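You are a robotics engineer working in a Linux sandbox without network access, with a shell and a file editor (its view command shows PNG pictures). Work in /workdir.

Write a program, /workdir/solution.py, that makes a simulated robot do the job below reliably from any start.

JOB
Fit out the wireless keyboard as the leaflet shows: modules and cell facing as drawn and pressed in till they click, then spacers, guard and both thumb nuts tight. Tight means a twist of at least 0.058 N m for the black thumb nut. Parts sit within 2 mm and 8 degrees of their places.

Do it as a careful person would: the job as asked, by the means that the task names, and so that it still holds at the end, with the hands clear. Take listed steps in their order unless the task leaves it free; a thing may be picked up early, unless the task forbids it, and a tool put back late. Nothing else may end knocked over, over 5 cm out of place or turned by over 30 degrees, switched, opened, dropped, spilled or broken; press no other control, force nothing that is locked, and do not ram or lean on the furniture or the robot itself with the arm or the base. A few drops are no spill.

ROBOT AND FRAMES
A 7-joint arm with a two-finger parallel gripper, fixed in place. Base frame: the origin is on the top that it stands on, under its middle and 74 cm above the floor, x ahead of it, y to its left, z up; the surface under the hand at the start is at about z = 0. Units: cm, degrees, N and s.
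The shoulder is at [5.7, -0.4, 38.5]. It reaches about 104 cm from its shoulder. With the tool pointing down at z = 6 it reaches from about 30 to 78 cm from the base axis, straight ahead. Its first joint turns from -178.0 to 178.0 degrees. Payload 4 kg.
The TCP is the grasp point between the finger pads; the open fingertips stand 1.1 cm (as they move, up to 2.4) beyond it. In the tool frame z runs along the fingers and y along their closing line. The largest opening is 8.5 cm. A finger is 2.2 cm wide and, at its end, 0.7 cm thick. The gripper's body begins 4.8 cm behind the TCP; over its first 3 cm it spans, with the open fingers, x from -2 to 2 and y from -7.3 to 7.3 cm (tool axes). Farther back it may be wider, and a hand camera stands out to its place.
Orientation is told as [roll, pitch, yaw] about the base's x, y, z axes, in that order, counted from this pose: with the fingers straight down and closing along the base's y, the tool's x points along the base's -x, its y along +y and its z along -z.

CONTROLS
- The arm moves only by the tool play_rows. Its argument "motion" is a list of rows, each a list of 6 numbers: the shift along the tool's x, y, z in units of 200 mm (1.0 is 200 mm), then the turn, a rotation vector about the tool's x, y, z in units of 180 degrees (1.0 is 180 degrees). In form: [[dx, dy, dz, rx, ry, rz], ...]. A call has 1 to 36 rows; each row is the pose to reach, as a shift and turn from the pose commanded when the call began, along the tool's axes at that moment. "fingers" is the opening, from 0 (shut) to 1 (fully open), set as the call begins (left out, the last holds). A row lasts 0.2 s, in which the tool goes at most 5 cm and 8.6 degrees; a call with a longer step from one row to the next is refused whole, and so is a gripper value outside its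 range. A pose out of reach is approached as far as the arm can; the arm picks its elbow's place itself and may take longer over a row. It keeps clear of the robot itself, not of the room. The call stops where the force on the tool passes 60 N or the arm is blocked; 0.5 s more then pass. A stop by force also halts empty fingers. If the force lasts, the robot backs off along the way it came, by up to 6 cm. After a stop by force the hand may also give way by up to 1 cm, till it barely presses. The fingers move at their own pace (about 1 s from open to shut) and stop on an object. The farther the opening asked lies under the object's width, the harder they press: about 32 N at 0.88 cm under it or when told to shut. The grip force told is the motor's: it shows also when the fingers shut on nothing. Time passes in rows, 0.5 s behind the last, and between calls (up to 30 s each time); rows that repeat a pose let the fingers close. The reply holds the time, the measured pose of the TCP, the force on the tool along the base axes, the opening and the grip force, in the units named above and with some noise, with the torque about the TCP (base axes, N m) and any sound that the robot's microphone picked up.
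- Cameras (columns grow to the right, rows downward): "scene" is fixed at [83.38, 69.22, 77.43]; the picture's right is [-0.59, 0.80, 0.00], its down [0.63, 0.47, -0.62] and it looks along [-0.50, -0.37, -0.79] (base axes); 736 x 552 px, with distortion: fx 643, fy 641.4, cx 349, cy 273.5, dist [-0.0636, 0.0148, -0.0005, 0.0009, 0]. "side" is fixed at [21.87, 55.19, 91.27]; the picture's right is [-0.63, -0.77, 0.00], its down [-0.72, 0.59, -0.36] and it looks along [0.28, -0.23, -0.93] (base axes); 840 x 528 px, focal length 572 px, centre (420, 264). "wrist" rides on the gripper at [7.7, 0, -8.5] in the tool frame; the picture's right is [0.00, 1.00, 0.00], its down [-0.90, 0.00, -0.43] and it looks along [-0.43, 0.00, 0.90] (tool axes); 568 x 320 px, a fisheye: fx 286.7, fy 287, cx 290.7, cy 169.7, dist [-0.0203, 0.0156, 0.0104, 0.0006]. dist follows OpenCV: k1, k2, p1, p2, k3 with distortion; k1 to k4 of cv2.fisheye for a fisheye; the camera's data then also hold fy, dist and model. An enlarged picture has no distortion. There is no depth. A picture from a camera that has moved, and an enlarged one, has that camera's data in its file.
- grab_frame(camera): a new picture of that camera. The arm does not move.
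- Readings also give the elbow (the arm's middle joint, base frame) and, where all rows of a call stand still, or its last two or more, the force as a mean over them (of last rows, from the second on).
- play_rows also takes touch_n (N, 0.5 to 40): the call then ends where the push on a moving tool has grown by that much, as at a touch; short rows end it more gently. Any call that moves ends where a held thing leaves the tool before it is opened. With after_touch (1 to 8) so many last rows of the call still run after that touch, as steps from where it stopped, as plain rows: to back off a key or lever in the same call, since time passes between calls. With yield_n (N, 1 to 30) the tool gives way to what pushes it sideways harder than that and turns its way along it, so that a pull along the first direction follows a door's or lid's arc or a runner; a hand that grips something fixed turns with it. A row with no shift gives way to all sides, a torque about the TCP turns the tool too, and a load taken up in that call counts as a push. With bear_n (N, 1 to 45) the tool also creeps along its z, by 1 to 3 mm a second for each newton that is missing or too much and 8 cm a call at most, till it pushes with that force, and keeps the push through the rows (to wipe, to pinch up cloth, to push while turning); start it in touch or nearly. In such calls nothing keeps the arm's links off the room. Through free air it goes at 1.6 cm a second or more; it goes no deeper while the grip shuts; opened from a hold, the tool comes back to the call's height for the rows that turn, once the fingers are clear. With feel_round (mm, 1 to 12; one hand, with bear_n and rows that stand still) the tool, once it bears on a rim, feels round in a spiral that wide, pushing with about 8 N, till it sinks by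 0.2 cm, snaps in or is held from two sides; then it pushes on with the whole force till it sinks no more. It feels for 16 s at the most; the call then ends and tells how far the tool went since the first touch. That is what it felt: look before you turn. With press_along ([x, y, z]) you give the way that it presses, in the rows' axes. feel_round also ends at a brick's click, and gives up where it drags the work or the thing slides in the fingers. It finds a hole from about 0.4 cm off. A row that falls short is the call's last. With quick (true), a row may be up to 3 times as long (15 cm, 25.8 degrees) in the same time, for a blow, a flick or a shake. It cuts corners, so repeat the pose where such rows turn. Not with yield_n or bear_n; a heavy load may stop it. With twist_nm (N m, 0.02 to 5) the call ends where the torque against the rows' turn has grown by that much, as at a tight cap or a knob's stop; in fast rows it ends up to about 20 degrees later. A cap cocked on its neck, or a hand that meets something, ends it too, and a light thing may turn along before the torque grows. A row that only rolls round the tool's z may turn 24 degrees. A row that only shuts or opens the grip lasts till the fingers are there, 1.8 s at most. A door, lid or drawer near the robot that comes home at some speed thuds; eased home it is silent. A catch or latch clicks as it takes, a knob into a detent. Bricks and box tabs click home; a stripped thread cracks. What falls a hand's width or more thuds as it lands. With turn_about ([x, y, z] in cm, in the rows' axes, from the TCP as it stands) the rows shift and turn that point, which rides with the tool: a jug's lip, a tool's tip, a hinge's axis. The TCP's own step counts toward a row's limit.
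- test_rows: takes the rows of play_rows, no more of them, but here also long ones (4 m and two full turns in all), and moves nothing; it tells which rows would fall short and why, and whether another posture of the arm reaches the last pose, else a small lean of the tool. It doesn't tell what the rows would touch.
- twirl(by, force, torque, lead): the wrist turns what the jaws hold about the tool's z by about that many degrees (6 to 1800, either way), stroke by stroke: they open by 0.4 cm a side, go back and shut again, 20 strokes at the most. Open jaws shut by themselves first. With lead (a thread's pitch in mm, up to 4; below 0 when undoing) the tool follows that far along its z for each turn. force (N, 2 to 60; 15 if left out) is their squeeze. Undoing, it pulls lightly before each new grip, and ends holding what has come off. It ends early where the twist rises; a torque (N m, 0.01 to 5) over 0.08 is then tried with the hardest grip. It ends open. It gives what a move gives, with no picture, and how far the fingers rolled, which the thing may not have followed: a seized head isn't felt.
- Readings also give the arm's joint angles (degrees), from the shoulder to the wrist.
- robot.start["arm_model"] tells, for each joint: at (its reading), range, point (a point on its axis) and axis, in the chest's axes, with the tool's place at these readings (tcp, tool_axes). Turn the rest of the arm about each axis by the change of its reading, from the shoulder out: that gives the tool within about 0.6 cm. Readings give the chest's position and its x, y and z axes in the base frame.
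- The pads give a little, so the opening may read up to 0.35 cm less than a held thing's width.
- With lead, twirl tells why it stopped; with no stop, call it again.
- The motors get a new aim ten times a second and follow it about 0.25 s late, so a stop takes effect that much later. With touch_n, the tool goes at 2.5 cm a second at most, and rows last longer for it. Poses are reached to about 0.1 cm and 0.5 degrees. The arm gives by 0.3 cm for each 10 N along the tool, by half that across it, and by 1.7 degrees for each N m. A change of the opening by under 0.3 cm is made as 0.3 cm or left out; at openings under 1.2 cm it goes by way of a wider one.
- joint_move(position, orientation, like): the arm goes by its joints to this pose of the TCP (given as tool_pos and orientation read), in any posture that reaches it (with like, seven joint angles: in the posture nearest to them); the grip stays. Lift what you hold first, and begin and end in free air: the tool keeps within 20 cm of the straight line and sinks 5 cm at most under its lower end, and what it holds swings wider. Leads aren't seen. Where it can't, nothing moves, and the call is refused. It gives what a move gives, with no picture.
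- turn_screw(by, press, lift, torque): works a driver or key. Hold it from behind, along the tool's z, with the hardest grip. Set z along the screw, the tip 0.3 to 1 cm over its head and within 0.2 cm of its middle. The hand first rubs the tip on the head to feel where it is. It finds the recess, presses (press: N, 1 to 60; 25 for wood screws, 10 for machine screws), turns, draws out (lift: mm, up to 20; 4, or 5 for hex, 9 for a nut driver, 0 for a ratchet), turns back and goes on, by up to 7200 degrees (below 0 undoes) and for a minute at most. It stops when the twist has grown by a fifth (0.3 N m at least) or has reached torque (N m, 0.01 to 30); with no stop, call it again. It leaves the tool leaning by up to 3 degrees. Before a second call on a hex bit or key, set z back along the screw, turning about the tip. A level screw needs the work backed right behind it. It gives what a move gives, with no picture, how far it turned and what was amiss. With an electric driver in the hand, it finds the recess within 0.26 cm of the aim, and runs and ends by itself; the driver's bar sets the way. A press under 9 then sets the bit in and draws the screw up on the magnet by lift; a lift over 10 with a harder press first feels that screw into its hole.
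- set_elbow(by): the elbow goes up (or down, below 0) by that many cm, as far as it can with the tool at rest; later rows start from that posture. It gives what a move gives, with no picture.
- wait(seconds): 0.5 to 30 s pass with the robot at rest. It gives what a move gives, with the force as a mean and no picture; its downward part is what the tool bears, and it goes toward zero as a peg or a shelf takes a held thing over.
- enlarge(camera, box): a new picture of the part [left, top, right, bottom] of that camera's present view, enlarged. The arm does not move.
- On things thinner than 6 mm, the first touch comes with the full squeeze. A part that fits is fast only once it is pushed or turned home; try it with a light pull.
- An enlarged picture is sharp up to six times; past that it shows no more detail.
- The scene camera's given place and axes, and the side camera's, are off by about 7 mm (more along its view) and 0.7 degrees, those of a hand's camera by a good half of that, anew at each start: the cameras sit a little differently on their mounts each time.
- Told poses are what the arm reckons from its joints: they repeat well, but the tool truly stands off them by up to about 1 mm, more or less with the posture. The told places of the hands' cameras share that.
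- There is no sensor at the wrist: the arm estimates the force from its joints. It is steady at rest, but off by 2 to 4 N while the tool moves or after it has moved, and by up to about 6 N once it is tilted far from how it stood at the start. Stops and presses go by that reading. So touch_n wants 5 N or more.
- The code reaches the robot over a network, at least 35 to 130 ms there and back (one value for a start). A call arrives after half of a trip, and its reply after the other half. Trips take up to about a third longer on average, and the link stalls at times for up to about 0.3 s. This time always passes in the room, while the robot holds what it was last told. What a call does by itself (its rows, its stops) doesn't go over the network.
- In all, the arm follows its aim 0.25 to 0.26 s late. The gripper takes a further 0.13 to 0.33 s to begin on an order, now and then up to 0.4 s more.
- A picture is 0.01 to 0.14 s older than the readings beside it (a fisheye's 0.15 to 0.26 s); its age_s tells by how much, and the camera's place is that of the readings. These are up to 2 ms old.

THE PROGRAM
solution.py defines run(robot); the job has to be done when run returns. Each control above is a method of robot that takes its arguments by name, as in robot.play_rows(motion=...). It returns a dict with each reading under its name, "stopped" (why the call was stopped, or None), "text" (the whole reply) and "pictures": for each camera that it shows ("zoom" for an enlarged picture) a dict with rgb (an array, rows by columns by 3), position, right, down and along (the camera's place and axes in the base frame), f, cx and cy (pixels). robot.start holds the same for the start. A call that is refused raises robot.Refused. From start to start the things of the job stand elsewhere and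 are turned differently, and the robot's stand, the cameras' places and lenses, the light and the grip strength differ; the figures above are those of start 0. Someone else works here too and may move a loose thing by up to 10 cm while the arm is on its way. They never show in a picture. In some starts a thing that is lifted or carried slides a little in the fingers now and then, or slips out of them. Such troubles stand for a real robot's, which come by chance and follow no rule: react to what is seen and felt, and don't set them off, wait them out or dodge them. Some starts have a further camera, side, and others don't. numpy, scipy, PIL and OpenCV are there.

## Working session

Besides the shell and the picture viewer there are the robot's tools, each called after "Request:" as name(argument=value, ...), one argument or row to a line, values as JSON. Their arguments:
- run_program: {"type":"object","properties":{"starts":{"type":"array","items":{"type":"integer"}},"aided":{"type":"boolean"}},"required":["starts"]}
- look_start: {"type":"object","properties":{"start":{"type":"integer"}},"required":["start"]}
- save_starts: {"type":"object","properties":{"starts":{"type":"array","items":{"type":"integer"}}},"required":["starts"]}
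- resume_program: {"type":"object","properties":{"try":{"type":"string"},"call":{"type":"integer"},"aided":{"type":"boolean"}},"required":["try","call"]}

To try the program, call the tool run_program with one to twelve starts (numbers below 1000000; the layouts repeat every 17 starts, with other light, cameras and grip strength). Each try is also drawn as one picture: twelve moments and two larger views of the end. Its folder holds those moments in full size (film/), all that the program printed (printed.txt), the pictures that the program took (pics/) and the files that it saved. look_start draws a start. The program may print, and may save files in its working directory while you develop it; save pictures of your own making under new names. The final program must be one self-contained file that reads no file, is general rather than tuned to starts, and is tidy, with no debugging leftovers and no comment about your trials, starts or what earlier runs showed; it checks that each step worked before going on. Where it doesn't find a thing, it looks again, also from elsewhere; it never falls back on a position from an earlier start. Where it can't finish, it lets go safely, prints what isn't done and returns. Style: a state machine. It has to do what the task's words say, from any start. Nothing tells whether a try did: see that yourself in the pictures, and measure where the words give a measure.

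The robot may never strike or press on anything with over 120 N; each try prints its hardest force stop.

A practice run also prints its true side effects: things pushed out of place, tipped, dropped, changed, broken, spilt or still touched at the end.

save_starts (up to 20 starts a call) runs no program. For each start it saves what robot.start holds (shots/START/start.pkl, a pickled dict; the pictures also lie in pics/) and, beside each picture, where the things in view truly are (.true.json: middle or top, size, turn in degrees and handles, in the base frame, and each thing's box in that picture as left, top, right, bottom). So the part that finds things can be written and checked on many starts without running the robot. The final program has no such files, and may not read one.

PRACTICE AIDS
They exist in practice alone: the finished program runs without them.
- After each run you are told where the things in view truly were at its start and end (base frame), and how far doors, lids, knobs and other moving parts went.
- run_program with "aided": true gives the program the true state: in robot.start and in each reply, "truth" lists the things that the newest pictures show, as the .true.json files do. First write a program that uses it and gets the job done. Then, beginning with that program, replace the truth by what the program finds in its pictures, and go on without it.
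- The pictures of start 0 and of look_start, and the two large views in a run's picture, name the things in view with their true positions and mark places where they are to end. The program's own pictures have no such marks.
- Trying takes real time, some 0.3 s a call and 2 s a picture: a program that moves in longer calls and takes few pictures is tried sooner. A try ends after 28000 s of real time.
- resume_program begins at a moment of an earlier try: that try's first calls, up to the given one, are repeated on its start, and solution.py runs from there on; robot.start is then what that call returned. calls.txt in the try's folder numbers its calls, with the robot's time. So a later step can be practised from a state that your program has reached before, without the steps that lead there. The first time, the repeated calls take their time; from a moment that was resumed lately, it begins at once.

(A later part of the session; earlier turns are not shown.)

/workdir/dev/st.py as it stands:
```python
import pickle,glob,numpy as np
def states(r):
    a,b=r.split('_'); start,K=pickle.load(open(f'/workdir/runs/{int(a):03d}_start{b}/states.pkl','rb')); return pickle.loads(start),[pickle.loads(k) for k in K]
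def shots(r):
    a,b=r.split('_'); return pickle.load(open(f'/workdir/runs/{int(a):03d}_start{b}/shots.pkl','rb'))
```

```bash
cd /workdir; cat src/s4_plan.py
```

```text
# ---------------------------------------------------------------- moving about

class Room:
    """What stands where, for keeping clear of it."""

    def __init__(self):
        self.things = {"stand": (STAND, np.eye(4))}

    def distances(self, points, skip=(), within=8.0):
        """How far each point is from the nearest thing, up to within."""
        least = np.full(len(points), within)
        for name, (shape, T) in self.things.items():
            if name not in skip:
                local = carry(inverse(T), points)
                near = ((local > shape.low - within) & (local < shape.high + within)).all(1)
                if near.any():
                    least[near] = np.minimum(least[near], shape.distance(local[near]))
        return least

    def clearance(self, points, skip=(), within=8.0):
        return min(points[:, 2].min(), self.distances(points, skip, within).min())

    def floor(self, spots, names):
        """The height of the table, or of the top of one of these things, at each spot."""
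        eye = np.r_[spots.mean(0), 3000]
        rays = unit(np.c_[spots, np.zeros(len(spots))] - eye)
        depths = [shape.cast(carry(inverse(T), eye), rays @ T[:3, :3])[1] for name, (shape, T) in self.things.items() if name in names]
        return np.maximum(0, eye[2] + np.min(depths, 0) * rays[:, 2])

    def paints_met(self, eye, rays):
        paints, nearest = np.full(len(rays), "", "U8"), np.full(len(rays), np.inf)
        for shape, T in self.things.values():
            solid, depth = shape.cast(carry(inverse(T), eye), rays @ T[:3, :3])
            paints, nearest = np.where(depth < nearest, shape.paints[solid], paints), np.minimum(depth, nearest)
        return paints

    def in_sight(self, eye, points):
        """Whether neither the leaflet nor the robot's stand hides the points."""
        rays = unit(points - eye)
        return all((shape.cast(carry(inverse(T), eye), rays @ T[:3, :3])[1] > norm(points - eye) - 1).all()
                   for name, (shape, T) in self.things.items() if name in ("leaflet", "stand"))


class Pilot:
    """Takes the hand from one free pose to another."""

    def __init__(self, arm, kinematics, room):
        self.arm, self.kinematics, self.room = arm, kinematics, room
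        self.load, self.hub = np.zeros((0, 3)), None

    def hand(self):
        fingers = [skin(*spans, 1.5) for spans in finger_boxes(self.arm.opening)]
        return np.vstack([HAND_BODY, self.load] + fingers)

    def posture(self, T, near=None):
        """The best joint angles for the pose that keep the arm off the room, or None."""
        def cost(q):
            travel = 0 if near is None else 0.15 * np.abs(q - near).max()
            return abs(q[2]) + 0.5 * abs(q[4]) + 2 * max(0, 25 - abs(q[5])) + 2 * max(0, 20 - self.kinematics.slack(q)) + travel

        for q in sorted(self.kinematics.postures(T), key=cost):
            if self.kinematics.slack(q) > 6 and self.room.clearance(self.kinematics.links(q)[1], ("stand",)) > 6:
                return q
        return None

    def approach(self, T, height, near=None):
        """Joint angles for the pose that much above T, such that the hand can go straight down to T; or None."""
        low = self.posture(T, near)
        if low is None:
            return None
        for q in self.kinematics.postures(nudged(T, Z * height), (low[2],)):
            if np.abs(q - low).max() < 25 and self.kinematics.slack(q) > 6:
                return q
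        return None

    def passable(self, a, b, hand, margin):
        """Whether the joints may run evenly from a to b."""
        start, end = self.kinematics.forward(a)[0][:3, 3], self.kinematics.forward(b)[0][:3, 3]
        for share in np.linspace(0, 1, int(np.abs(b - a)[:6].max() / 2 + abs(b - a)[6] / 8) + 3)[1:-1]:
            T, links = self.kinematics.links(a + (b - a) * share)
            if T[2, 3] < min(start[2], end[2]) - 4 or norm(T[:3, 3] - start - (end - start) * share) > 18:
                return False
            if self.room.clearance(carry(T, hand), within=3.0) < margin or self.room.clearance(links, ("stand",)) < 5.5:
                return False
        return True

    def raised(self, T, q, height):
        """A pose that much higher, drawn in toward the shoulder if need be, with its posture."""
        inward = unit((self.kinematics.shoulder - T[:3, 3]) * [1, 1, 0])
        for pull in (0, 3, 7):
            higher = nudged(T, Z * height + inward * pull)
            options = list(self.kinematics.postures(higher, (q[2],)))
            if options and height:
                return [(higher, min(options, key=lambda option: np.abs(option - q).max()))]
        return []

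    def routes(self, T, q):
        """Lists of stops on the way to the pose, the plainest first."""
        here, now = self.arm.pose, self.arm.joints
        yield []
        for height in (4, 9, 16):
            leave, arrive = self.raised(here, now, height), self.raised(T, q, height)
            yield from (arrive, leave, leave + arrive)
        for height, share in itertools.product((0, 6, 14, 24), (0.5, 0, 1) if self.hub is not None else ()):
            middle = self.hub.copy()
            middle[6] = now[6] + (q[6] - now[6]) * share
            yield self.raised(here, now, height) + [(self.kinematics.forward(middle)[0], middle)] + self.raised(T, q, height)

    def travel(self, T, q=None):
        q = self.posture(T, self.arm.joints) if q is None else q
        if q is None:
            raise Setback("a pose is out of reach")
        hand = self.hand()
        margin = min(2.0, 0.7 * min(self.room.clearance(carry(end, hand)) for end in (self.arm.pose, T)))
        for route in self.routes(T, q):
            stops = [self.arm.joints] + [angles for _, angles in route] + [q]
            if all(self.passable(a, b, hand, margin) for a, b in zip(stops, stops[1:])) \
                    and all(self.arm.swing(*stop) for stop in route + [(T, q)]):
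                return
        raise Setback("there is no free way to a pose")

    def gates(self, a, b):
        """The points beside the keyboard by which to go from a to b, so that nothing is carried over the keys."""
        kit = self.room.things["keyboard"][1]
        sides = [np.sign(x) * (abs(x) > 11.5) for x in carry(inverse(kit), [a, b])[:, 0]]
        return [carry(kit, [14 * side, ROW + 1.5, 0]) for side in sides if side and sides[0] != sides[1]]

    def way(self, T, depth):
        """Poses along which a held part can be carried to T, from where it can go down by depth; or None."""
        here, hand = self.arm.pose, self.hand()
        margin = min(1.5, 0.7 * min(self.room.clearance(carry(end, hand)) for end in (here, T)))
        tilt = turn_of(righting(T[2, :3], here[2, :3]))
        yaw = turn_of(T[:3, :3] @ turn(-tilt) @ here[:3, :3].T)[2]
        points = self.gates(here[:3, 3], T[:3, 3]) + [T[:3, 3]]
        for spin in (yaw, yaw - 360 * np.sign(yaw)):
            tests = 0
            for lift, rise_first, slow_turn in itertools.product((0, 1.5, 4, 8, 14), (0, 1), (0, 1)):
                top = max(here[2, 3], T[2, 3]) + lift
                stops = [here[:3, 3]] + [np.r_[point[:2], top] for point in [here[:3, 3]] * rise_first + points] + [T[:3, 3]]
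                shares = np.r_[np.zeros(1 + rise_first), np.linspace(1 / len(points) if slow_turn else 1, 1, len(points)), 1]
                path = []
                for a, b, before, after in zip(stops, stops[1:], shares, shares[1:]):
                    count = int(np.ceil(max(norm(b - a) / 2, (after - before) * (abs(spin) + norm(tilt)) / 7)))
                    path += [pose(point, turn(Z * spin * share) @ here[:3, :3] @ turn(tilt * share)) for point, share in
                             zip(np.linspace(a, b, count + 1)[1:], np.linspace(before, after, count + 1)[1:])]
                if tests < 3 and all(self.room.clearance(carry(S, hand), within=2.0) > margin for S in path):
                    tests += 1
                    if self.arm.reaches(path[::len(path) // 33 + 1] + [T, nudged(T, -Z * depth)]):
                        return path + [T]
        return None


# ---------------------------------------------------------------- choosing grips

Pinch = collections.namedtuple("Pinch", "axes width line seats")
Grasp = collections.namedtuple("Grasp", "grip width opening posture work cost")
HOVER = 3.5
LEAN_BACK, LEAN_FORWARD = 61, 46


def pinches(kind):
    """The ways to close on a part: axes with y along the closing line, and the line on the part that the pads meet."""
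    if kind in SOCKETS:
        half_x, half_y = SHAPES[kind].solids[0].max(0)[:2]
        return [Pinch(turn(Z * 90), 2 * half_x, np.linspace(-X, X, 40) * half_y, True),
                Pinch(np.eye(3), 2 * half_y, np.linspace(-X, X, 40) * half_x, False)]
    if kind == "cell":
        return [Pinch(turn(Y * roll) @ turn(Z * 90), 1.4, np.linspace(-X, X, 40) * 2.4, True) for roll in range(0, 360, 10)] \
            + [Pinch(turn(Y * roll), 4.96, np.linspace(-X, X, 10) * 0.25, False) for roll in (0, 180)]
    if kind == "guard":
        return [Pinch(turn(X * roll), 5.4, np.linspace(-X, X, 100) * 9.7, True) for roll in (0, 180)]
    width, ends = (1.2, (-1.0, 1.0)) if kind == "spacer" else (1.6, (-0.28, 0.34))
    return [Pinch(turn(Z * spin), width, np.linspace(*ends, 20)[:, None] * Z, True) for spin in range(0, 180, 15)]


def layings(kind, closing):
    """The ways to lay a part down from a grip: its direction that then points up, and how much work is left."""
    if kind == "cell":
        tilts, up = dict.fromkeys(range(0, 360, 30 if abs(closing[1]) < 0.5 else 180), 1), np.cross(closing, Y + 1e-3 * X)
    else:
        tilts, up = dict(spacer={0: 1, 180: 1, 90: 4, -90: 4}, nut={0: 1, 90: 4, -90: 4, 180: 7},
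                         guard={0: 1, 180: 1}).get(kind, {0: 1, 180: 6}), Z - closing * closing[2]
    if kind in SOCKETS and abs(closing[0]) > 0.7:
        # Stood on one end and leaning toward its pins, a module drops onto them.
        tilts.update({side * tilt: 1.3 + tilt / 60 for tilt in range(31, 78, 5) for side in (-1, 1)})
    return [(turn(closing * tilt) @ unit(up), work) for tilt, work in tilts.items()]


def strain(R, up):
    """The cost of the hand's lean, steep where its body or its camera nears the table; infinite beyond that."""
    share = angle(R[:, 2], -up) / (LEAN_BACK if R[:, 0] @ up > 0 else LEAN_FORWARD)
    return 0.3 * share ** 2 + 0.2 * share ** 8 if share < 1.1 else np.inf


def likes(kind, step=15):
    """The turns that leave a part as it was."""
    if kind == "cell":
        return [turn(Y * roll) for roll in range(360)]
    spins, flips = dict(spacer=(step, 180), nut=(step, 360), guard=(180, 180)).get(kind, (360, 360))
    return [turn(Z * spin) @ turn(X * flip) for spin in range(0, 360, spins) for flip in range(0, 360, flips)]


def squared(kind, T):
    """For a round part, the same pose with its x axis level."""
    if kind not in ("cell", "spacer", "nut"):
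        return T
    axis = Y if kind == "cell" else Z
    across = np.cross(T[:3, :3] @ axis, Z)
    return T if norm(across) < 0.08 else pose(T[:3, 3], righting(T[:3, 0], across * (np.sign(across @ T[:3, 0]) or 1)) @ T[:3, :3])


def at_rest(kind, T, work):
    """Where a part that is let go in the pose T comes to lie, on a floor at the height 0."""
    corners = carry(T, SHAPES[kind].corners)
    pivot = corners[corners[:, 2] < corners[:, 2].min() + 0.05].mean(0)
    R = righting(T[:3, 2]) if kind in SOCKETS and work < 3 else np.eye(3)
    T = pose(pivot - R @ pivot, R) @ T
    return nudged(T, -Z * carry(T, SHAPES[kind].corners)[:, 2].min())


class Planner:
    """Chooses how to take a part: so that it can go straight to its seat, or else be laid down better."""

    def __init__(self, pilot, room):
        self.pilot, self.room = pilot, room

    def options(self, kind, T, pinch, R, floor):
        """For one attitude R of the hand to the part: (cost, where the fingertips stand, the work then left)."""
        world = T[:3, :3] @ R
        tips = box(np.arange(-2.6, 2.61, 0.2), [0], np.arange(-1.7, 1.61, 0.05))
        line = pinch.line @ pinch.axes.T @ R
        inside = np.minimum(PAD_WIDTH / 2 - np.abs(line[:, 0] - tips[:, :1]), tips[:, 2:] - line[:, 2])
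        met = inside > 0.04
        bite, length = inside.max(1), met.mean(1) * norm(line[-1] - line[0])
        off_centre = norm(met @ line / np.maximum(met.sum(1), 1)[:, None])
        cost = 3 * np.exp(-np.maximum(bite, 0) / 0.08) + 0.1 / (length + 0.02) + 0.12 * off_centre + 0.04 * norm(tips) \
            + strain(world, Z) + 0.8 * abs(world[2, 1])

        def lowest(points, up):
            return points @ up - PAD_WIDTH / 2 * abs(up[0]) - (pinch.width / 2 + 0.5 + PAD_THICKNESS) * abs(up[1])

        cost[T[2, 3] + lowest(tips, world[2]) < floor + 0.07] = np.inf
        found = []
        if pinch.seats and (pinch.axes[:, 2] @ R[:, 2] < -0.999 or kind == "spacer" and R[2, 2] > 0.999):
            offsets, depths = SEATING_GRIPS[kind]
            found += [(0.3 * abs(x - offsets[0]) + 0.5 * abs(z - depths[0]) + 0.6 * norm(world[2, :2]), np.array([x, 0, z]), 0)
                      for x in offsets for z in depths if T[2, 3] + lowest(np.array([x, 0, z]), world[2]) > floor + 0.07]
        for up, work in layings(kind, R[:, 1]):
            if strain(R, up) < 0.51:
                fall = np.maximum(0, (SHAPES[kind].corners @ up).min() + 0.08 - lowest(tips, up @ R))
                total = np.where(fall < 0.6, cost + work + 1.5 * fall + 1.3 * strain(R, up), np.inf).reshape(27, -1)
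                best = total.argmin(1) + np.arange(27) * total.shape[1]
                found += [(total.flat[k], tips[k], work) for k in np.r_[best, best - 6] if total.flat[k] < work + 4]
        return found

    def attitudes(self, kind, T):
        """The pinches, with the hand's axes in the part's frame, for which the hand stands clear above the table."""
        for pinch in pinches(kind):
            closing, up = pinch.axes[:, 1], T[2, :3]
            axes = pinch.axes if pinch.seats or abs(closing @ up) > 0.2 else righting(closing, closing - up * (closing @ up)) @ pinch.axes
            for side, lean in itertools.product((0, 180), range(-180, 180, 5)):
                R = axes @ turn(Y * lean) @ hand_axes(side)
                if strain(R, up) < np.inf and abs(R[:, 1] @ up) < 0.6:
                    yield pinch, R

    def choose(self, name, kind, T, shunned=(), margin=0.08):
        """The cheapest grasp that the room and the arm allow; those like the shunned grips cost more."""
        found, attitudes = [], list(self.attitudes(kind, T))
        floor = self.room.floor(T[None, :2, 3], ("board",))[0]
        for k, (pinch, R) in enumerate(attitudes):
            world = T[:3, :3] @ R
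            penalty = sum(0.6 for old in shunned if norm(turn_of(world @ old[:3, :3].T)) < 20)
            penalty += norm(turn_of(world @ self.pilot.arm.pose[:3, :3].T)) / 4000
            found += [(cost + penalty, k, tips, work) for cost, tips, work in self.options(kind, T, pinch, R, floor)]
        best, postures = None, {}
        for cost, k, tips, work in sorted(found, key=lambda option: option[0]):
            if best and cost >= best.cost:
                break
            if postures.get(k, True) is None:
                continue
            width, R = attitudes[k][0].width, attitudes[k][1]
            grip = pose(R @ (tips - Z * tip_depth(width)), R)
            body = self.room.clearance(carry(T @ grip, HAND_BODY), (name,), 2.0)
            if body < -1.0:
                postures[k] = None
            for play, extra in ((1.1, 0), (0.6, 0.15)) * int(body > 0.9):
                fingers = carry(T @ grip, finger_points(round(width + play, 2)))
                free = self.room.distances(fingers, (name, "board"), 0.6).min()
                total = cost + extra + 1.2 * (0.6 - free) ** 2
                if (not best or total < best.cost) and free > margin and self.room.clearance(fingers, (name,), 0.6) > min(margin, 0.04) \
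                        and self.room.clearance(fingers + Z * HOVER / 2, (name,), 0.6) > margin:
                    if k not in postures:
                        postures[k] = self.pilot.approach(T @ grip, HOVER, self.pilot.arm.joints)
                    if postures[k] is not None:
                        best = Grasp(grip, width, width + play, postures[k], work, total)
        return best

    def seatings(self, name, kind, seat, held, width):
        """The held part's poses on its seat that leave room for the hand, the handiest first."""
        ways = []
        for like in likes(kind) if kind != "nut" or norm(held[:2, 3]) < 0.15 else ():
            T = seat @ pose(R=like) @ inverse(held)
            lean = angle(T[:3, 2], -Z)
            if lean < (4 if kind == "nut" else 8):
                ways.append((lean + norm(gap(self.pilot.arm.pose, T)[3:]) / 200, T))
        fingers = finger_points(round(width + 0.7, 2))
        return [T @ held for _, T in sorted(ways, key=lambda way: way[0]) if self.room.clearance(carry(T, HAND_BODY), (name,), 2.0) > 0.9
                and self.room.clearance(carry(T, fingers), (name,), 0.6) > (-0.3 if kind in SOCKETS else 0)]

    def free_spots(self, name, need):
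        """Places on the board with that much room round them, near the hand and within easy reach."""
        local = box(np.arange(-27, 27.1, 0.5), np.arange(-8, 9.1, 0.5), [BOARD_TOP + 0.5])
        spots = carry(self.room.things["board"][1], local)
        free = np.minimum(self.room.distances(spots, ("board", name), 5.0), (BOARD.high[:2] - np.abs(local[:, :2])).min(1))
        out = norm((spots - self.pilot.kinematics.shoulder)[:, :2])
        merit = np.minimum(free, need) - 0.02 * norm(spots - self.pilot.arm.pose[:3, 3]) - 0.2 * np.maximum(0, np.abs(out - 49) - 16)
        return spots[distinct(spots[:, None] / 13, merit, 10)] - Z * 0.5

    def settings(self, name, kind, held, width):
        """The ways to set the held part on a free place: the work then left, the hand's pose, and where the part comes to lie."""
        hand, corners, fingers = self.pilot.arm.pose, carry(held, SHAPES[kind].corners), finger_points(round(width + 0.7, 2))
        ways = []
        for up, work in layings(kind, held[1, :3]):
            up = held[:3, :3] @ up
            fall = max(0.05, (corners @ up).min() + 0.08 - (fingers @ up).min())
            cost = work + 1.5 * fall + 0.5 * strain(np.eye(3), up)
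            if cost < np.inf and fall < 0.9:
                ways.append((cost, work, pose(Z * (fall - (corners @ up).min()), righting(up))))
        for _, work, tilted in sorted(ways, key=lambda way: way[0]):
            rest = at_rest(kind, tilted @ held, work)
            for spot in self.free_spots(name, SHAPES[kind].radius + (1.0 if work == 1 else 2.0)):
                frames = [pose(spot, turn(Z * azimuth)) @ pose(-rest[:3, 3] * [1, 1, 0]) for azimuth in range(0, 360, 30)]
                for frame in sorted(frames, key=lambda frame: norm(gap(hand, frame @ tilted)[3:])):
                    T = frame @ tilted
                    if self.room.clearance(carry(T, HAND_BODY), (name,), 2.0) > 0.9 \
                            and self.room.distances(carry(T, np.vstack([fingers, corners])), ("board", name), 1.0).min() > 0.5:
                        if self.pilot.posture(T) is not None:
                            yield work, T, frame @ rest

    def laying(self, name, kind, held, width):
        """A setting after which the part is easily taken again: the way to above it, the hand's pose, and the part's."""
        settings = self.settings(name, kind, held, width)
        for _ in range(8):
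            rated = []
            for work, T, rest in itertools.islice(settings, 12):
                after = self.choose(name, kind, squared(kind, rest))
                rated.append((after.cost if after else 20, T, rest))
                if rated[-1][0] < 0.4:
                    break
            for cost, T, rest in sorted(rated, key=lambda entry: entry[0])[:4]:
                way = cost < (0.8 if work < 3 else work) and self.pilot.way(nudged(T, Z * HOVER), HOVER)
                if way:
                    note(f"lay work {work:.1f} then {cost:.2f} lean {angle(T[:3, 2], -Z):.0f}", carry(inverse(self.room.things["board"][1]), rest[:3, 3]), len(rated))  #dbg
                    return way, T, rest
        for _, T, rest in itertools.islice(self.settings(name, kind, held, width), 0, 400, 5):
            way = self.pilot.way(nudged(T, Z * HOVER), HOVER)
            if way:
                return way, T, rest
        raise Setback("there is no free place to lay the part down")
```

```bash
cd /workdir; cat src/s6_job.py
```

```text
# ---------------------------------------------------------------- finding the parts

class Finder:
    """Looks for loose parts and enters them in the room."""
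    AREAS = [(-22, 0), (22, 0), (0, 0), (-22, -20), (22, -20), (-36, 14), (36, 14), (0, -22), (-44, -6), (44, -6)]

    def __init__(self, eyes, room):
        self.eyes, self.room = eyes, room

    def ground(self, spot):
        return np.median(self.room.floor(ring(0.6, 0, 9, spot[:2])[:, :2], ("board", "fixtures", "keyboard", "guard")))

    def taken(self, spot, within):
        return any(norm(T[:3, 3] - spot) < within for name, (_, T) in self.room.things.items() if name in PART_NAMES)

    def examine(self, step, spot):
        """Looks closely at a spot; tells whether the part lies there."""
        views, fits = self.eyes.look(spot, 4.2), []
        if len(views) < 2:
            return False
        seeds = [point for _, point in blobs(step.kind, views, self.room, spot, 4) if norm(point - spot) < 3][:1] or [spot]
        for seed in seeds:
            fits.append(recognise(step.kind, views, seed, self.ground(seed)))
            if len(seeds) < 3 and norm(fits[-1].pose[:2, 3] - seed[:2]) > 0.6:
                seeds.append(fits[-1].pose[:3, 3])
        fit = max(fits, key=lambda fit: fit.credit * (not self.taken(fit.pose[:3, 3], 0.9)))
        note(f"examine {step.name}: credit {fit.credit:.2f} support {fit.support:.2f} tilt {angle(fit.pose[:3, 2], Z):.0f} yaw {heading(fit.pose[:3, 0]):.0f}", fit.pose[:3, 3], len(fits))  #dbg
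        if fit.credit < 0.55 or self.taken(fit.pose[:3, 3], 0.9):
            return False
        corners = carry(fit.pose, SHAPES[step.kind].corners)
        sunk = (self.room.floor(corners[:, :2], ("board",)) - corners[:, 2]).max()
        self.room.things[step.name] = SHAPES[step.kind], squared(step.kind, nudged(fit.pose, Z * sunk * (0 < sunk < 0.25)))
        return True

    def search(self, steps, middle, radius, tries=4):
        """Surveys an area, then examines the likeliest spots for each part; tells whether all were found."""
        views = self.eyes.look(middle, radius, 2 * radius)
        for step in steps if views else ():
            spots = [spot for _, spot in blobs(step.kind, views, self.room, middle, radius) if not self.taken(spot, 1.2)]
            any(self.examine(step, spot) for spot in spots[:tries])
        return all(step.name in self.room.things for step in steps)

    def find(self, step, last_seen):
        """Looks where the part was last seen, then round there, then all over the work place."""
        kit = self.room.things["board"][1]
        if step.kind == "guard":
            return self.find_guard(kit @ pose([0, 8.5, 0]) if last_seen is None else level(last_seen, 0))
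        if last_seen is not None:
            spot = np.r_[last_seen[:2, 3], self.ground(last_seen[:3, 3]) + 0.7]
            if self.examine(step, spot) or self.search([step], spot, 13, 3):
                return True
        areas = sorted(self.AREAS, key=lambda area: np.hypot(area[0] - 8 * step.side, area[1]))
        return any(self.search([step], carry(kit, [*area, BOARD_TOP]), 19) for area in areas)

    def find_guard(self, near):
        shape, kit = SHAPES["guard"], self.room.things["board"][1]
        anywhere = range(-90, 90, 3), (1.85, 1.15, 0.15, 3.2, 4.3, 5.2)
        for start, reach, (turns, heights) in [(near, 1.5, (range(-4, 5, 2), (1.85,))), (near, 11, anywhere)] \
                + [(kit @ pose([x, 0, 0]), 14, anywhere) for x in (0, -22, 22)]:
            views = self.eyes.look(start[:3, 3] + Z * 2, 11 + reach, 24 + 1.5 * reach)
            fits = [Fit(shape, guess, views, (8, 6, 4, 3, 2), (1, 1, 0.5, 3, 3, 2)) for height in heights if views
                    for guess in sweep(shape, nudged(start, Z * height), views, (reach, reach), turns)]
            best = max(fits, key=lambda fit: fit.support, default=None)
            if best and reach > 2 and best.support > 0.4:
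                views = self.eyes.look(best.pose[:3, 3], 12.5, 26)
                best = views and Fit(shape, best.pose, views, (8, 6, 4, 3, 2), (1, 1, 0.5, 3, 3, 2))
            if best: note(f"guard support {best.support:.2f}", gap(kit, best.pose))  #dbg
            if best and best.support > 0.6:
                flat = angle(best.pose[:3, 2], Z) < 2
                self.room.things["guard"] = shape, level(best.pose, best.pose[2, 3]) if flat else best.pose
                return True
        return False


# ---------------------------------------------------------------- the job

# A step's seat is the part's final pose in the kit's frame; entry is how far above that it first meets the keyboard.
Step = collections.namedtuple("Step", "name kind seat entry side")
STEPS = [Step(f"{paint} module", paint, pose([x, ROW, SOCKET_TOP + 0.33]), 0.55, -1) for paint, (x, *_) in SOCKETS.items()] \
    + [Step("cell", "cell", pose([HOLDER, ROW, DECK + 0.86]), 1.25, -1)] \
    + [Step(f"{side} spacer", "spacer", pose([x, ROW, DECK + 1.0]), 2.89, 1) for side, x in zip(("left", "right"), STUDS)] \
    + [Step("guard", "guard", pose([0, ROW, DECK + 2.15]), 0.89, 0)] \
    + [Step(f"{side} thumb nut", "nut", pose([x, ROW, DECK + 3.18]), 0.59, 1) for side, x in zip(("left", "right"), STUDS)]
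PART_NAMES = [step.name for step in STEPS]
CLICKING = (*SOCKETS, "cell")
PITCH_MM, TIGHT_NM = 0.7, 0.1
MOST_SETBACKS, MOST_PICKS = 10, 14


class Job:
    """The state machine. Each state is a method that returns the next one; a Setback leads to recover."""

    def __init__(self, robot):
        self.arm, self.room = Arm(robot), Room()
        self.pilot = Pilot(self.arm, Kinematics(robot.start), self.room)
        self.eyes = Eyes(robot, self.arm, self.pilot, self.room)
        self.planner, self.finder = Planner(self.pilot, self.room), Finder(self.eyes, self.room)
        self.cameras = itertools.cycle([camera for camera in ("scene", "side") if camera in self.eyes.lenses])
        self.todo, self.kit, self.ready = list(STEPS), None, False
        self.held, self.width, self.last_seen, self.placed = None, 0, None, None
        self.setbacks, self.picks, self.shunned, self.clicks = 0, 0, [], 0

    def run(self):
        state = self.find_kit
        state = getattr(self, "first", state)  #dbg
        while state:
            keep(self, state)  #dbg
            try:
                state = state()
            except Setback as setback:
                print(f"{state.__name__}: {setback}")
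                self.setbacks += 1
                state = self.recover if self.setbacks <= MOST_SETBACKS else self.finish

    @property
    def step(self):
        return self.todo[0]

    @property
    def shape(self):
        return SHAPES[self.step.kind]

    # -------- getting to know the place

    def find_kit(self):
        self.furnish(self.eyes.find_board(next(self.cameras)))
        self.room.things["leaflet"] = LEAFLET_ZONE, self.kit
        self.arm.glide(nudged(self.arm.pose, Z * max(0, 37 - self.arm.pose[2, 3])), 3)
        above = self.kit @ pose([0, -4, 36], hand_axes(-90))
        self.pilot.hub = self.pilot.posture(nudged(above, -8 * Z))
        self.pilot.travel(above)
        return self.calibrate

    def furnish(self, kit):
        self.kit = kit
        self.room.things.update(board=(BOARD, kit), fixtures=(FIXTURES, kit), keyboard=(KEYBOARD, kit))

    def calibrate(self):
        self.furnish(self.eyes.calibrate(self.kit))
        self.room.things["leaflet"] = LEAFLET, self.eyes.find_leaflet(self.kit)
        self.ready, self.setbacks = True, 0
        note("kit", self.kit[:3, 3], heading(self.kit[:3, 0]))  #dbg
        return self.survey

    def survey(self):
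        self.finder.find(next(step for step in STEPS if step.kind == "guard"), None)
        for side in (1, -1):
            self.finder.search([step for step in STEPS if step.side == side], carry(self.kit, [22 * side, 0, BOARD_TOP]), 19)
        return self.begin_step

    def begin_step(self):
        if not self.todo:
            return self.finish
        self.setbacks, self.picks, self.shunned, self.last_seen, self.clicks = 0, 0, [], None, self.arm.clicks
        return self.pick if self.step.name in self.room.things else self.locate

    def locate(self):
        self.room.things.pop(self.step.name, None)
        if not self.finder.find(self.step, self.last_seen):
            self.setbacks += 3
            raise Setback(f"the {self.step.name} was not found")
        self.placed = self.room.things[self.step.name][1]
        aside, above, tilt = self.misfit(self.placed)
        if aside < 0.3 and tilt < 12 and -0.3 < above < self.step.entry + 0.15:
            return self.take_nut if self.step.kind == "nut" else self.press_home
        return self.pick

    # -------- handling a part

    def pick(self):
        name, kind = self.step.name, self.step.kind
        self.last_seen = T = self.room.things[name][1]
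        self.picks += 1
        if self.picks > MOST_PICKS:
            return self.finish
        grasp = self.planner.choose(name, kind, T, self.shunned) or self.planner.choose(name, kind, T, self.shunned, -0.1)
        if grasp is None:
            raise Setback(f"there is no room to grip the {name}")
        note(f"grasp width {grasp.width:.1f} open {grasp.opening:.1f} lean {angle((T @ grasp.grip)[:3, 2], -Z):.0f} work {grasp.work:.1f} cost {grasp.cost:.2f}")  #dbg
        self.arm.fingers(grasp.opening)
        self.pilot.travel(nudged(T @ grasp.grip, Z * HOVER), grasp.posture)
        fit = Fit(self.shape, T, [self.snap(T)], (14, 10, 6, 4, 3, 2), (0.15, 0.15, 0.02, 0.3, 0.3, 2))
        note(f"hover support {fit.support:.2f}", gap(T, fit.pose))  #dbg
        if fit.support < 0.4 or norm(gap(T, fit.pose)[:3]) > 0.3:
            raise Setback(f"the {name} is not where it was")
        T = fit.pose
        self.shunned.append(T @ grasp.grip)
        self.reach_down(T @ grasp.grip, grasp)
        self.arm.fingers(0)
        note("shut", self.arm.opening, self.arm.reply["grasp_force"])  #dbg
        if abs(self.arm.opening - grasp.width) > 0.3:
            self.arm.fingers(grasp.opening)
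            raise Setback(f"the fingers did not close on the {name} as planned")
        del self.room.things[name]
        self.hold(inverse(self.arm.pose) @ T, grasp.width)
        self.arm.glide(nudged(self.arm.pose, Z * HOVER), 0.7)
        self.measure_held()
        self.shunned.pop()
        return self.lay_down if grasp.work else self.bring

    def reach_down(self, T, grasp):
        """Lowers the open fingers round the part; where they must come close to the floor, they feel for it."""
        self.arm.settle(nudged(T, Z * HOVER))
        if self.arm.feel(0.15 - HOVER, 0.25) and self.arm.pose[2, 3] > T[2, 3] + 0.3:
            raise Setback("the fingers met something on the way down")
        shut, spread = (carry(T, finger_points(round(opening, 2))) for opening in (grasp.width, grasp.opening))
        spare = (shut[:, 2] - self.room.floor(shut[:, :2], ("board",))).min()
        growth = spread[:, 2].min() - shut[:, 2].min()
        if spare < 0.2 and self.arm.feel(-(spare + growth + 0.5), 0.08):
            note(f"floor felt; spare {spare:.2f} growth {growth:.2f} change {self.arm.pose[2, 3] - T[2, 3] + growth + spare:.2f}")  #dbg
            T = nudged(T, Z * (self.arm.pose[2, 3] - T[2, 3] + growth + 0.05))
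        self.arm.glide(T, 0.2)
        self.arm.settle(T)

    def hold(self, held, width):
        self.held, self.width = held, width
        self.pilot.load = np.zeros((0, 3)) if held is None else carry(held, self.shape.corners)

    def snap(self, T):
        return self.eyes.snap(T[:3, 3], 20 if self.step.kind == "guard" else self.shape.radius + 1.0)

    def measure_held(self):
        if self.arm.opening < self.width - 0.35:
            raise Setback(f"the {self.step.name} has left the fingers")
        T = self.arm.pose @ self.held
        fit = follow(self.step.kind, self.snap(T), T, self.arm.pose)
        note(f"held support {fit.support:.2f}", gap(self.held, inverse(self.arm.pose) @ fit.pose))  #dbg
        if fit.support < 0.35:
            raise Setback(f"the {self.step.name} was not made out between the fingers")
        self.hold(inverse(self.arm.pose) @ fit.pose, self.width)

    def let_go(self):
        self.last_seen = self.arm.pose @ self.held
        self.arm.fingers(self.width + 0.7)
        self.hold(None, 0)
        self.arm.rest()
        self.arm.glide(nudged(self.arm.pose, Z * HOVER), 0.7)

    def lay_down(self):
        way, T, rest = self.planner.laying(self.step.name, self.step.kind, self.held, self.width)
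        self.arm.trace(way)
        self.measure_held()
        lowest = min(carry(T, self.pilot.load)[:, 2].min() + 0.1, carry(T, finger_points(round(self.width, 2)))[:, 2].min() - 0.05)
        if self.arm.feel(self.kit[2, 3] + BOARD_TOP - lowest - HOVER, 0.2):
            note("touched", self.arm.pose[2, 3] - T[2, 3])  #dbg
            if self.arm.pose[2, 3] > T[2, 3] + 0.6:
                raise Setback("the place to lay the part down is not free")
        self.let_go()
        self.last_seen = rest
        return self.locate

    # -------- fitting a part

    def misfit(self, T):
        """How far the part is beside its seat and above it, and how far it is turned from it."""
        seat = self.kit @ self.step.seat
        offset = T[:3, 3] - seat[:3, 3]
        return norm(offset[:2]), offset[2], min(norm(turn_of(seat[:3, :3] @ like @ T[:3, :3].T)) for like in likes(self.step.kind, 3))

    def local_kit(self, seat):
        """The kit's pose as the hand's camera sees it from here, which takes up the arm's own small errors."""
        if self.step.kind == "guard":
            return self.kit
        view = self.eyes.snap(seat[:3, 3], 5)
        view.masks += [(self.shape, self.arm.pose @ self.held)] + [
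            self.room.things[step.name] for step in STEPS if step not in self.todo and step.kind != "guard"]
        fit = Fit(KEYBOARD, self.kit, [view], (8, 6, 4, 3, 2), (0.15, 0.15, 0.02, 0.05, 0.05, 0.2))
        change = norm(carry(fit.pose, self.step.seat[:3, 3]) - seat[:3, 3])
        note(f"keyboard support {fit.support:.2f}", carry(fit.pose, self.step.seat[:3, 3]) - seat[:3, 3])  #dbg
        return fit.pose if fit.support > 0.4 and change < 0.25 else self.kit

    def over_seat(self, seat, height):
        """The hand's pose with the held part that far above its entry to the seat."""
        return nudged(seat @ inverse(self.held), Z * (self.step.entry + height))

    def bring(self):
        name, kind, seat, entry, _ = self.step
        for self.placed in self.planner.seatings(name, kind, self.kit @ seat, self.held, self.width)[:12]:
            way = self.pilot.way(self.over_seat(self.placed, HOVER), HOVER + entry)
            if way:
                self.arm.trace(way)
                return self.line_up
        return self.lay_down

    def line_up(self):
        name, kind, seat, _, _ = self.step
        kit = self.kit
        for height in (1.0, 0.4):
            kit = kit if height == 1.0 else self.local_kit(self.placed)
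            self.measure_held()
            seatings = self.planner.seatings(name, kind, kit @ seat, self.held, self.width)
            if not seatings or norm(gap(self.arm.pose, self.over_seat(seatings[0], 0))[3:]) > 20:
                raise Setback(f"the {name} has slid in the fingers")
            self.placed = seatings[0]
            self.arm.glide(self.over_seat(self.placed, height), height / 2)
        self.arm.settle(self.over_seat(self.placed, 0.4))
        return self.push_in

    def height(self):
        """How far the held part is above its seat."""
        return (self.arm.pose @ self.held)[2, 3] - self.placed[2, 3]

    def push_in(self):
        kind, entry = self.step.kind, self.step.entry
        touched = self.arm.feel(-self.height() - 0.35, 0.1 if entry < 1.5 else 0.15)
        note(f"touch {touched} height {self.height():.2f} entry {entry}", gap(self.placed, self.arm.pose @ self.held))  #dbg
        if kind in CLICKING:
            if self.height() > entry + 0.35 or not self.press_till_click():
                raise Setback(f"the {self.step.name} did not click")
        else:
            enough = 0.52 if kind == "nut" else 0.25
            if self.height() > enough:
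                self.arm.bear(8, feel_round=2.5)
                note(f"felt round, height {self.height():.2f}", self.arm.reply["text"][-200:])  #dbg
            if self.height() > enough:
                raise Setback(f"the {self.step.name} did not go onto its stud")
        if self.arm.opening < self.width - 0.35:
            raise Setback(f"the {self.step.name} has left the fingers")
        if kind == "nut":
            return self.tighten
        self.let_go()
        return self.check

    def press_till_click(self):
        for force in (12, 20, 25, 30):
            if self.arm.clicks == self.clicks:
                self.arm.bear(force)
                note(f"bear {force}", self.arm.pose[2, 3], self.arm.reply["force"])  #dbg
        self.arm.bear(4)
        note("eased", self.arm.pose[2, 3], self.arm.reply["force"])  #dbg
        return self.arm.clicks > self.clicks

    def above_seat(self, opening, depth):
        """Brings the fingertips over the part on its seat, and gives the pose in which they stand that deep below its origin."""
        seat = self.kit @ self.step.seat
        self.arm.fingers(opening)
        for azimuth in (-90, 90, 0, 180):
            T = seat @ pose(Z * (tip_depth(opening) - depth), hand_axes(azimuth))
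            q = self.pilot.approach(T, HOVER, self.arm.joints)
            if q is not None:
                self.pilot.travel(nudged(T, Z * HOVER), q)
                self.arm.settle(nudged(T, Z * HOVER))
                return T
        raise Setback("the seat is out of reach")

    def press_home(self):
        """Presses a part that already sits loosely on its seat with the shut fingertips."""
        if self.step.kind in CLICKING and self.arm.clicks == self.clicks:
            self.above_seat(0, -self.shape.high[2])
            self.arm.feel(-HOVER - 0.3, 0.2)
            clicked = self.press_till_click()
            self.arm.glide(nudged(self.arm.pose, Z * HOVER), 0.7)
            if not clicked:
                return self.take_again
        return self.check

    def take_again(self):
        self.setbacks += 1
        return self.pick if self.finder.find(self.step, self.room.things.pop(self.step.name)[1]) else self.locate

    def take_nut(self):
        T = self.above_seat(2.5, 0.4 - self.misfit(self.placed)[1])
        if self.arm.feel(-HOVER, 0.25) and self.arm.pose[2, 3] > T[2, 3] + 0.3:
            raise Setback("the fingers met something on the way down")
        return self.tighten

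    def tighten(self):
        """Turns the nut till it is tight, and once more to make sure."""
        self.last_seen, stops = self.placed, 0
        self.hold(None, 0)
        for _ in range(7):
            self.arm.call("twirl", by=120 if stops else 720, force=15, torque=TIGHT_NM, lead=PITCH_MM)
            stops = stops + 1 if "twist" in (self.arm.stopped or "") else 0
            note("twirl", self.arm.reply.get("fingers rolled"), self.arm.stopped, self.arm.pose[2, 3])  #dbg
            if stops == 2:
                self.arm.glide(nudged(self.arm.pose, Z * HOVER), 0.7)
                return self.check
        raise Setback(f"the {self.step.name} did not come tight")

    def looks_seated(self, views):
        fit = Fit(self.shape, self.placed, views, (12, 8, 6, 4, 3, 2), (0.1, 0.1, 0.05 if len(views) < 2 else 0.3, 1, 1, 5))
        aside, above, tilt = self.misfit(fit.pose)
        note(f"check support {fit.support:.2f} aside {aside:.2f} above {above:.2f} tilt {tilt:.1f}")  #dbg
        return fit.support > 0.4 and aside < 0.2 and abs(above) < 0.2 and tilt < 7

    def check(self):
        self.room.things[self.step.name] = self.shape, self.placed
        if not self.looks_seated([self.snap(self.placed)]):
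            views = self.eyes.look(self.placed[:3, 3], self.shape.radius + 2.5, 19 + self.shape.radius / 2)
            if not views or not self.looks_seated(views):
                raise Setback(f"the {self.step.name} does not look seated")
        self.todo.pop(0)
        return self.begin_step

    # -------- when things go wrong, and the end

    def back_off(self):
        """Lifts the hand clear; a held part that does not come along is let go."""
        if self.held is not None:
            self.last_seen = self.arm.pose @ self.held
            if self.arm.opening < self.width - 0.35:
                self.hold(None, 0)
        if self.room.clearance(carry(self.arm.pose, self.pilot.hand())) < 2.5 and self.arm.feel(HOVER, 0.3, 12) and self.held is not None:
            self.let_go()

    def recover(self):
        if not self.ready:
            return self.find_kit
        self.back_off()
        if self.held is not None and self.arm.opening > self.width - 0.35:
            return self.lay_down
        self.hold(None, 0)
        return self.locate

    def finish(self):
        try:
            if self.ready and self.todo:
                self.back_off()
            if self.held is not None:
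                self.lay_down()
            if self.pilot.hub is not None:
                self.pilot.travel(self.pilot.kinematics.forward(self.pilot.hub)[0], self.pilot.hub)
        except Setback as setback:
            print(f"finish: {setback}")
            if self.held is not None:
                self.arm.feel(-self.arm.pose[2, 3], 0.4)
                self.let_go()
        print("Not done: " + ", ".join(step.name for step in self.todo) if self.todo else "The keyboard is fitted out.")


def run(robot):
    Job(robot).run()
```

```bash
cd /workdir; cat dev/dbg.py; cat dev/off.py; cat dev/heldset.py; cat dev/resume.py; cat dev/pics.py; ls dev runs
```

```text
import pickle, time
np.set_printoptions(precision=2, suppress=True, linewidth=200)
LOG = []
def note(*items):
    LOG.append("   " + " ".join(str(np.round(i, 2) if isinstance(i, (np.ndarray, float)) else i) for i in items))
KEPT, CALLS = [], [0]
NAMED = dict(SHAPES, LEAFLET=LEAFLET, ZONE=LEAFLET_ZONE, STAND=STAND, BOARD=BOARD, FIXTURES=FIXTURES, KEYBOARD=KEYBOARD)
PLAIN = lambda job: {k: v for k, v in vars(job).items() if k not in ("arm", "room", "pilot", "eyes", "planner", "finder", "cameras", "todo", "first")}
def keep(job, state):
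    TRACE.append(f"== [{len(KEPT)}] {state.__name__}")
    note(f"== [{len(KEPT)}] call {CALLS[0]} {state.__name__} {job.todo[0].name if job.todo else ''} t={job.arm.reply['t']:.0f}")
    KEPT.append(pickle.dumps(dict(call=CALLS[0], state=state.__name__, todo=len(job.todo), plain=PLAIN(job), hub=job.pilot.hub, clicks=job.arm.clicks, reply={k: v for k, v in job.arm.reply.items() if k != "pictures"},
        eyes=(job.eyes.corrections, job.eyes.white, job.eyes.mount), things={n: ([k for k, v in NAMED.items() if v is s][0], T) for n, (s, T) in job.room.things.items()})))
_print = print
def print(*a):
    _print(*a) if not str(a[0]).startswith(" ") else None; LOG.append("!! " + " ".join(map(str, a)))
SHOTS, TRACE = [], []
class Counting:
    def __init__(self, robot, start):
        self.robot, self.start, self.Refused = robot, start, robot.Refused
    def __getattr__(self, name):
        def call(**kw):
            r = getattr(self.robot, name)(**kw)
            CALLS[0] += 1
            if "tool_pos" in r and name != "enlarge":
                last = np.array(kw["motion"][-1]) * [20, 20, 20, 180, 180, 180] if "motion" in kw else ""
                TRACE.append(f"{CALLS[0]} t={r['t']:.1f} {name} {len(kw.get('motion', ''))} {last} { {k: (round(v, 2) if isinstance(v, float) else v) for k, v in kw.items() if k not in ('motion', 'like', 'position', 'orientation')} } -> {r['tool_pos']} {r['orientation']} F{r['force']} M{r['ft_torque']} o={r['opening']} {r['stopped'] or ''} {[l for l in r['text'].split(chr(10)) if 'heard' in l] or ''}")
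            if name == "enlarge":
                p = dict(r["pictures"]["zoom"]); p["rgb"] = cv2.imencode(".jpg", p["rgb"], [1, 98])[1]
                SHOTS.append(dict(call=CALLS[0], pic=p, tool=JOB[0].arm.pose, opening=JOB[0].arm.opening, truth=r.get("truth"), cam=kw["camera"])); note(f"(pic {len(SHOTS) - 1})")
            return r
        return call
JOB = [None]
RESUME = None
def run(robot):
    start = robot.start
    if RESUME:
        start = pickle.loads(RESUME[0]); S = pickle.loads(RESUME[1])
        for c in start["pictures"].values(): c["rgb"] = np.zeros(c["rgb"], np.uint8)
    JOB[0] = job = Job(Counting(robot, start))
    if RESUME:
        vars(job).update(S["plain"]); job.todo = STEPS[len(STEPS) - S["todo"]:]; job.pilot.hub = S["hub"]; job.arm.note(S["reply"]); job.arm.clicks = S["clicks"]; job.arm.still = False
        job.eyes.corrections, job.eyes.white, job.eyes.mount = S["eyes"]; job.room.things.update({n: (NAMED[k], T) for n, (k, T) in S["things"].items()})
        job.hold(job.held, job.width); job.first = getattr(job, S["state"]); CALLS[0] = S["call"]
        if len(RESUME) > 2: job.todo = job.todo[:RESUME[2]]
    try:
        job.run()
    finally:
        slim = dict(start, pictures={k: dict(v, rgb=v["rgb"].shape) for k, v in start["pictures"].items()})
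        pickle.dump((pickle.dumps(slim), KEPT), open("states.pkl", "wb")); pickle.dump(SHOTS, open("shots.pkl", "wb"))
        open("trace.txt", "w").write("\n".join(TRACE) + "\n")
        open("log.txt", "w").write("\n".join(LOG).replace("\n   (pic", " (pic") + "\n")
"""offline: rebuild a Job from a saved state (no robot)"""
import sys,pickle,os
os.environ['OMP_NUM_THREADS']='1'; os.environ['OPENBLAS_NUM_THREADS']='1'
sys.path.insert(0,'/workdir/dev')
import glob
src=''.join(open(f).read() for f in sorted(glob.glob('/workdir/src/s*.py')))+open('/workdir/dev/dbg.py').read()
exec(compile(src,'sol','exec'))
from st import states,shots
class Fake:
    class Refused(Exception): pass
    def __init__(s,start): s.start=start
    def test_rows(s,**k): return dict(text='')
def job_at(r,i):
    start,K=states(r); S=K[i]
    for c in start["pictures"].values(): c["rgb"]=np.zeros(c["rgb"],np.uint8)
    job=Job(Fake(start)); JOB[0]=job
    vars(job).update(S["plain"]); job.todo=STEPS[len(STEPS)-S["todo"]:]; job.pilot.hub=S["hub"]; job.arm.note(S["reply"])
    job.eyes.corrections,job.eyes.white,job.eyes.mount=S["eyes"]; job.room.things.update({n:(NAMED[k],T) for n,(k,T) in S["things"].items()})
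    job.hold(job.held,job.width); return job
def view_at(r,k,job):
    s=shots(r)[k]; p=dict(s['pic']); p['rgb']=cv2.imdecode(p['rgb'],1)
    v=View(p,job.eyes.corrections[s['cam']],job.eyes.white)
    v.masks=[(Shape([("black",box(*sp)) for sp in finger_boxes(s['opening'])],10),s['tool'])]
    return v,s
def drawn(v,shape,T,col=(0,255,0),im=None):
    im=np.clip(v.image[:,:,::-1],0,255).astype(np.uint8).copy() if im is None else im
    for p in outline(shape,T,v)[1]: cv2.circle(im,tuple(int(x) for x in p),2,col,-1)
    return im
def flush():
    _print('\n'.join(LOG)); LOG.clear()
print=_print
exec(open('/workdir/dev/off.py').read())
import re
def heldset(runs):
    out=[]
    for r in runs:
        a,b=r.split('_'); txt=open(f'/workdir/runs/{int(a):03d}_start{b}/log.txt').read(); start,K=states(r); S=shots(r)
        j=job_at(r,len(K)-1); st=0; pic=None; good=None
        for line in txt.split('\n'):
            m=re.match(r'\s+== \[(\d+)\]',line)
            if m: st=int(m[1])
            if 'held support' in line:
                k=K[st]; kind=STEPS[len(STEPS)-k['todo']].kind
                held=k['plain']['held'] if k['state']!='pick' else K[st+1]['plain']['held']
                if k['state']=='pick':
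                    d=np.array(re.search(r'\[(.*?)\]',line)[1].split(),float)
                    if K[st+1]['state']!='recover': held=nudged(held,-d[:3],-d[3:])
                if held is not None:
                    s=S[pic]; p=dict(s['pic']); p['rgb']=cv2.imdecode(p['rgb'],1); v=View(p,j.eyes.corrections['wrist'],j.eyes.white)
                    v.masks=[(Shape([("black",box(*sp)) for sp in finger_boxes(s['opening'])],10),s['tool'])]
                    yield f'{r}:{pic}',kind,v,s['tool']@held,s['tool']
            p=re.findall(r'\(pic (\d+)\)',line)
            if p: pic=int(p[-1])
import sys,pickle,glob,subprocess
run=glob.glob(f'/workdir/runs/{sys.argv[1]}*')[0]; start,K=pickle.load(open(run+'/states.pkl','rb')); k=K[int(sys.argv[2])]
subprocess.run(['sh','/workdir/dev/mk.sh'])
open('/workdir/solution.py','a').write(f'RESUME = ({start!r}, {k!r}'+(f', {sys.argv[3]}' if len(sys.argv)>3 else '')+')\n')
S=pickle.loads(k); print(run.split('/')[-1],'call',S['call'],S['state'])
"""python dev/pics.py RUN_START ids [cols] [size]: montage of the debug pictures"""
import sys,pickle,glob,cv2,numpy as np
sys.path.insert(0,'/workdir/dev')
from mont import mont
def ids(s):
    out=[]
    for t in s.split(','):
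        if '-' in t: a,b=t.split('-'); out+=list(range(int(a),int(b)+1))
        else: out.append(int(t))
    return out
if __name__=='__main__':
    L=[]
    specs=[a for a in sys.argv[1:] if ':' in a]; rest=[int(a) for a in sys.argv[1:] if ':' not in a]
    for spec in specs:
        r,i=spec.split(':'); a,b=r.split('_')
        S=pickle.load(open(f'/workdir/runs/{int(a):03d}_start{b}/shots.pkl','rb'))
        for k in ids(i):
            im=cv2.imdecode(S[k]['pic']['rgb'],1)[:,:,::-1].copy(); cv2.putText(im,f'{r}:{k}',(5,25),0,0.9,(0,255,255),2); L.append(im)
    mont(L,'/workdir/v/a.png',rest[0] if rest else 4,rest[1] if len(rest)>1 else 400)
dev:
ba.py
ba3.pkl
base.py
cal
collect.py
cols.pkl
common.py
dbg.py
ds.py
e1.py
ed.py
fit2.py
fit_kb.py
fit_parts.py
heldset.py
mk.sh
mont.py
off.py
ortho.py
pics.py
resume.py
st.py
t1.py
t10.py
t11.py
t12.py
t13.py
t14.py
t15.py
t16.py
t17.py
t2.py
t3.py
t4.py
t5.py
t6.py
t7.py
t8.py
t9.py
t_board.py
t_grip.py
t_kin.py
t_stand.py
vis0.py
x1.py
x2.py
x3.py
x_push.py

runs:
003_start3
004_start3
005_start3
006_start3
007_start3
008_start10
009_start0
009_start2
009_start3
009_start4
009_start5
009_start7
010_start1
010_start11
010_start12
010_start13
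010_start14
010_start15
010_start16
010_start6
010_start8
010_start9
011_start16
012_start16
013_start16
014_start16
015_start16
016_start16
017_start16
018_start16
019_start16
020_start16
021_start0
021_start1
021_start2
021_start3
021_start4
021_start5
022_start5
023_start1
024_start1
025_start1
026_start1
027_start1
```

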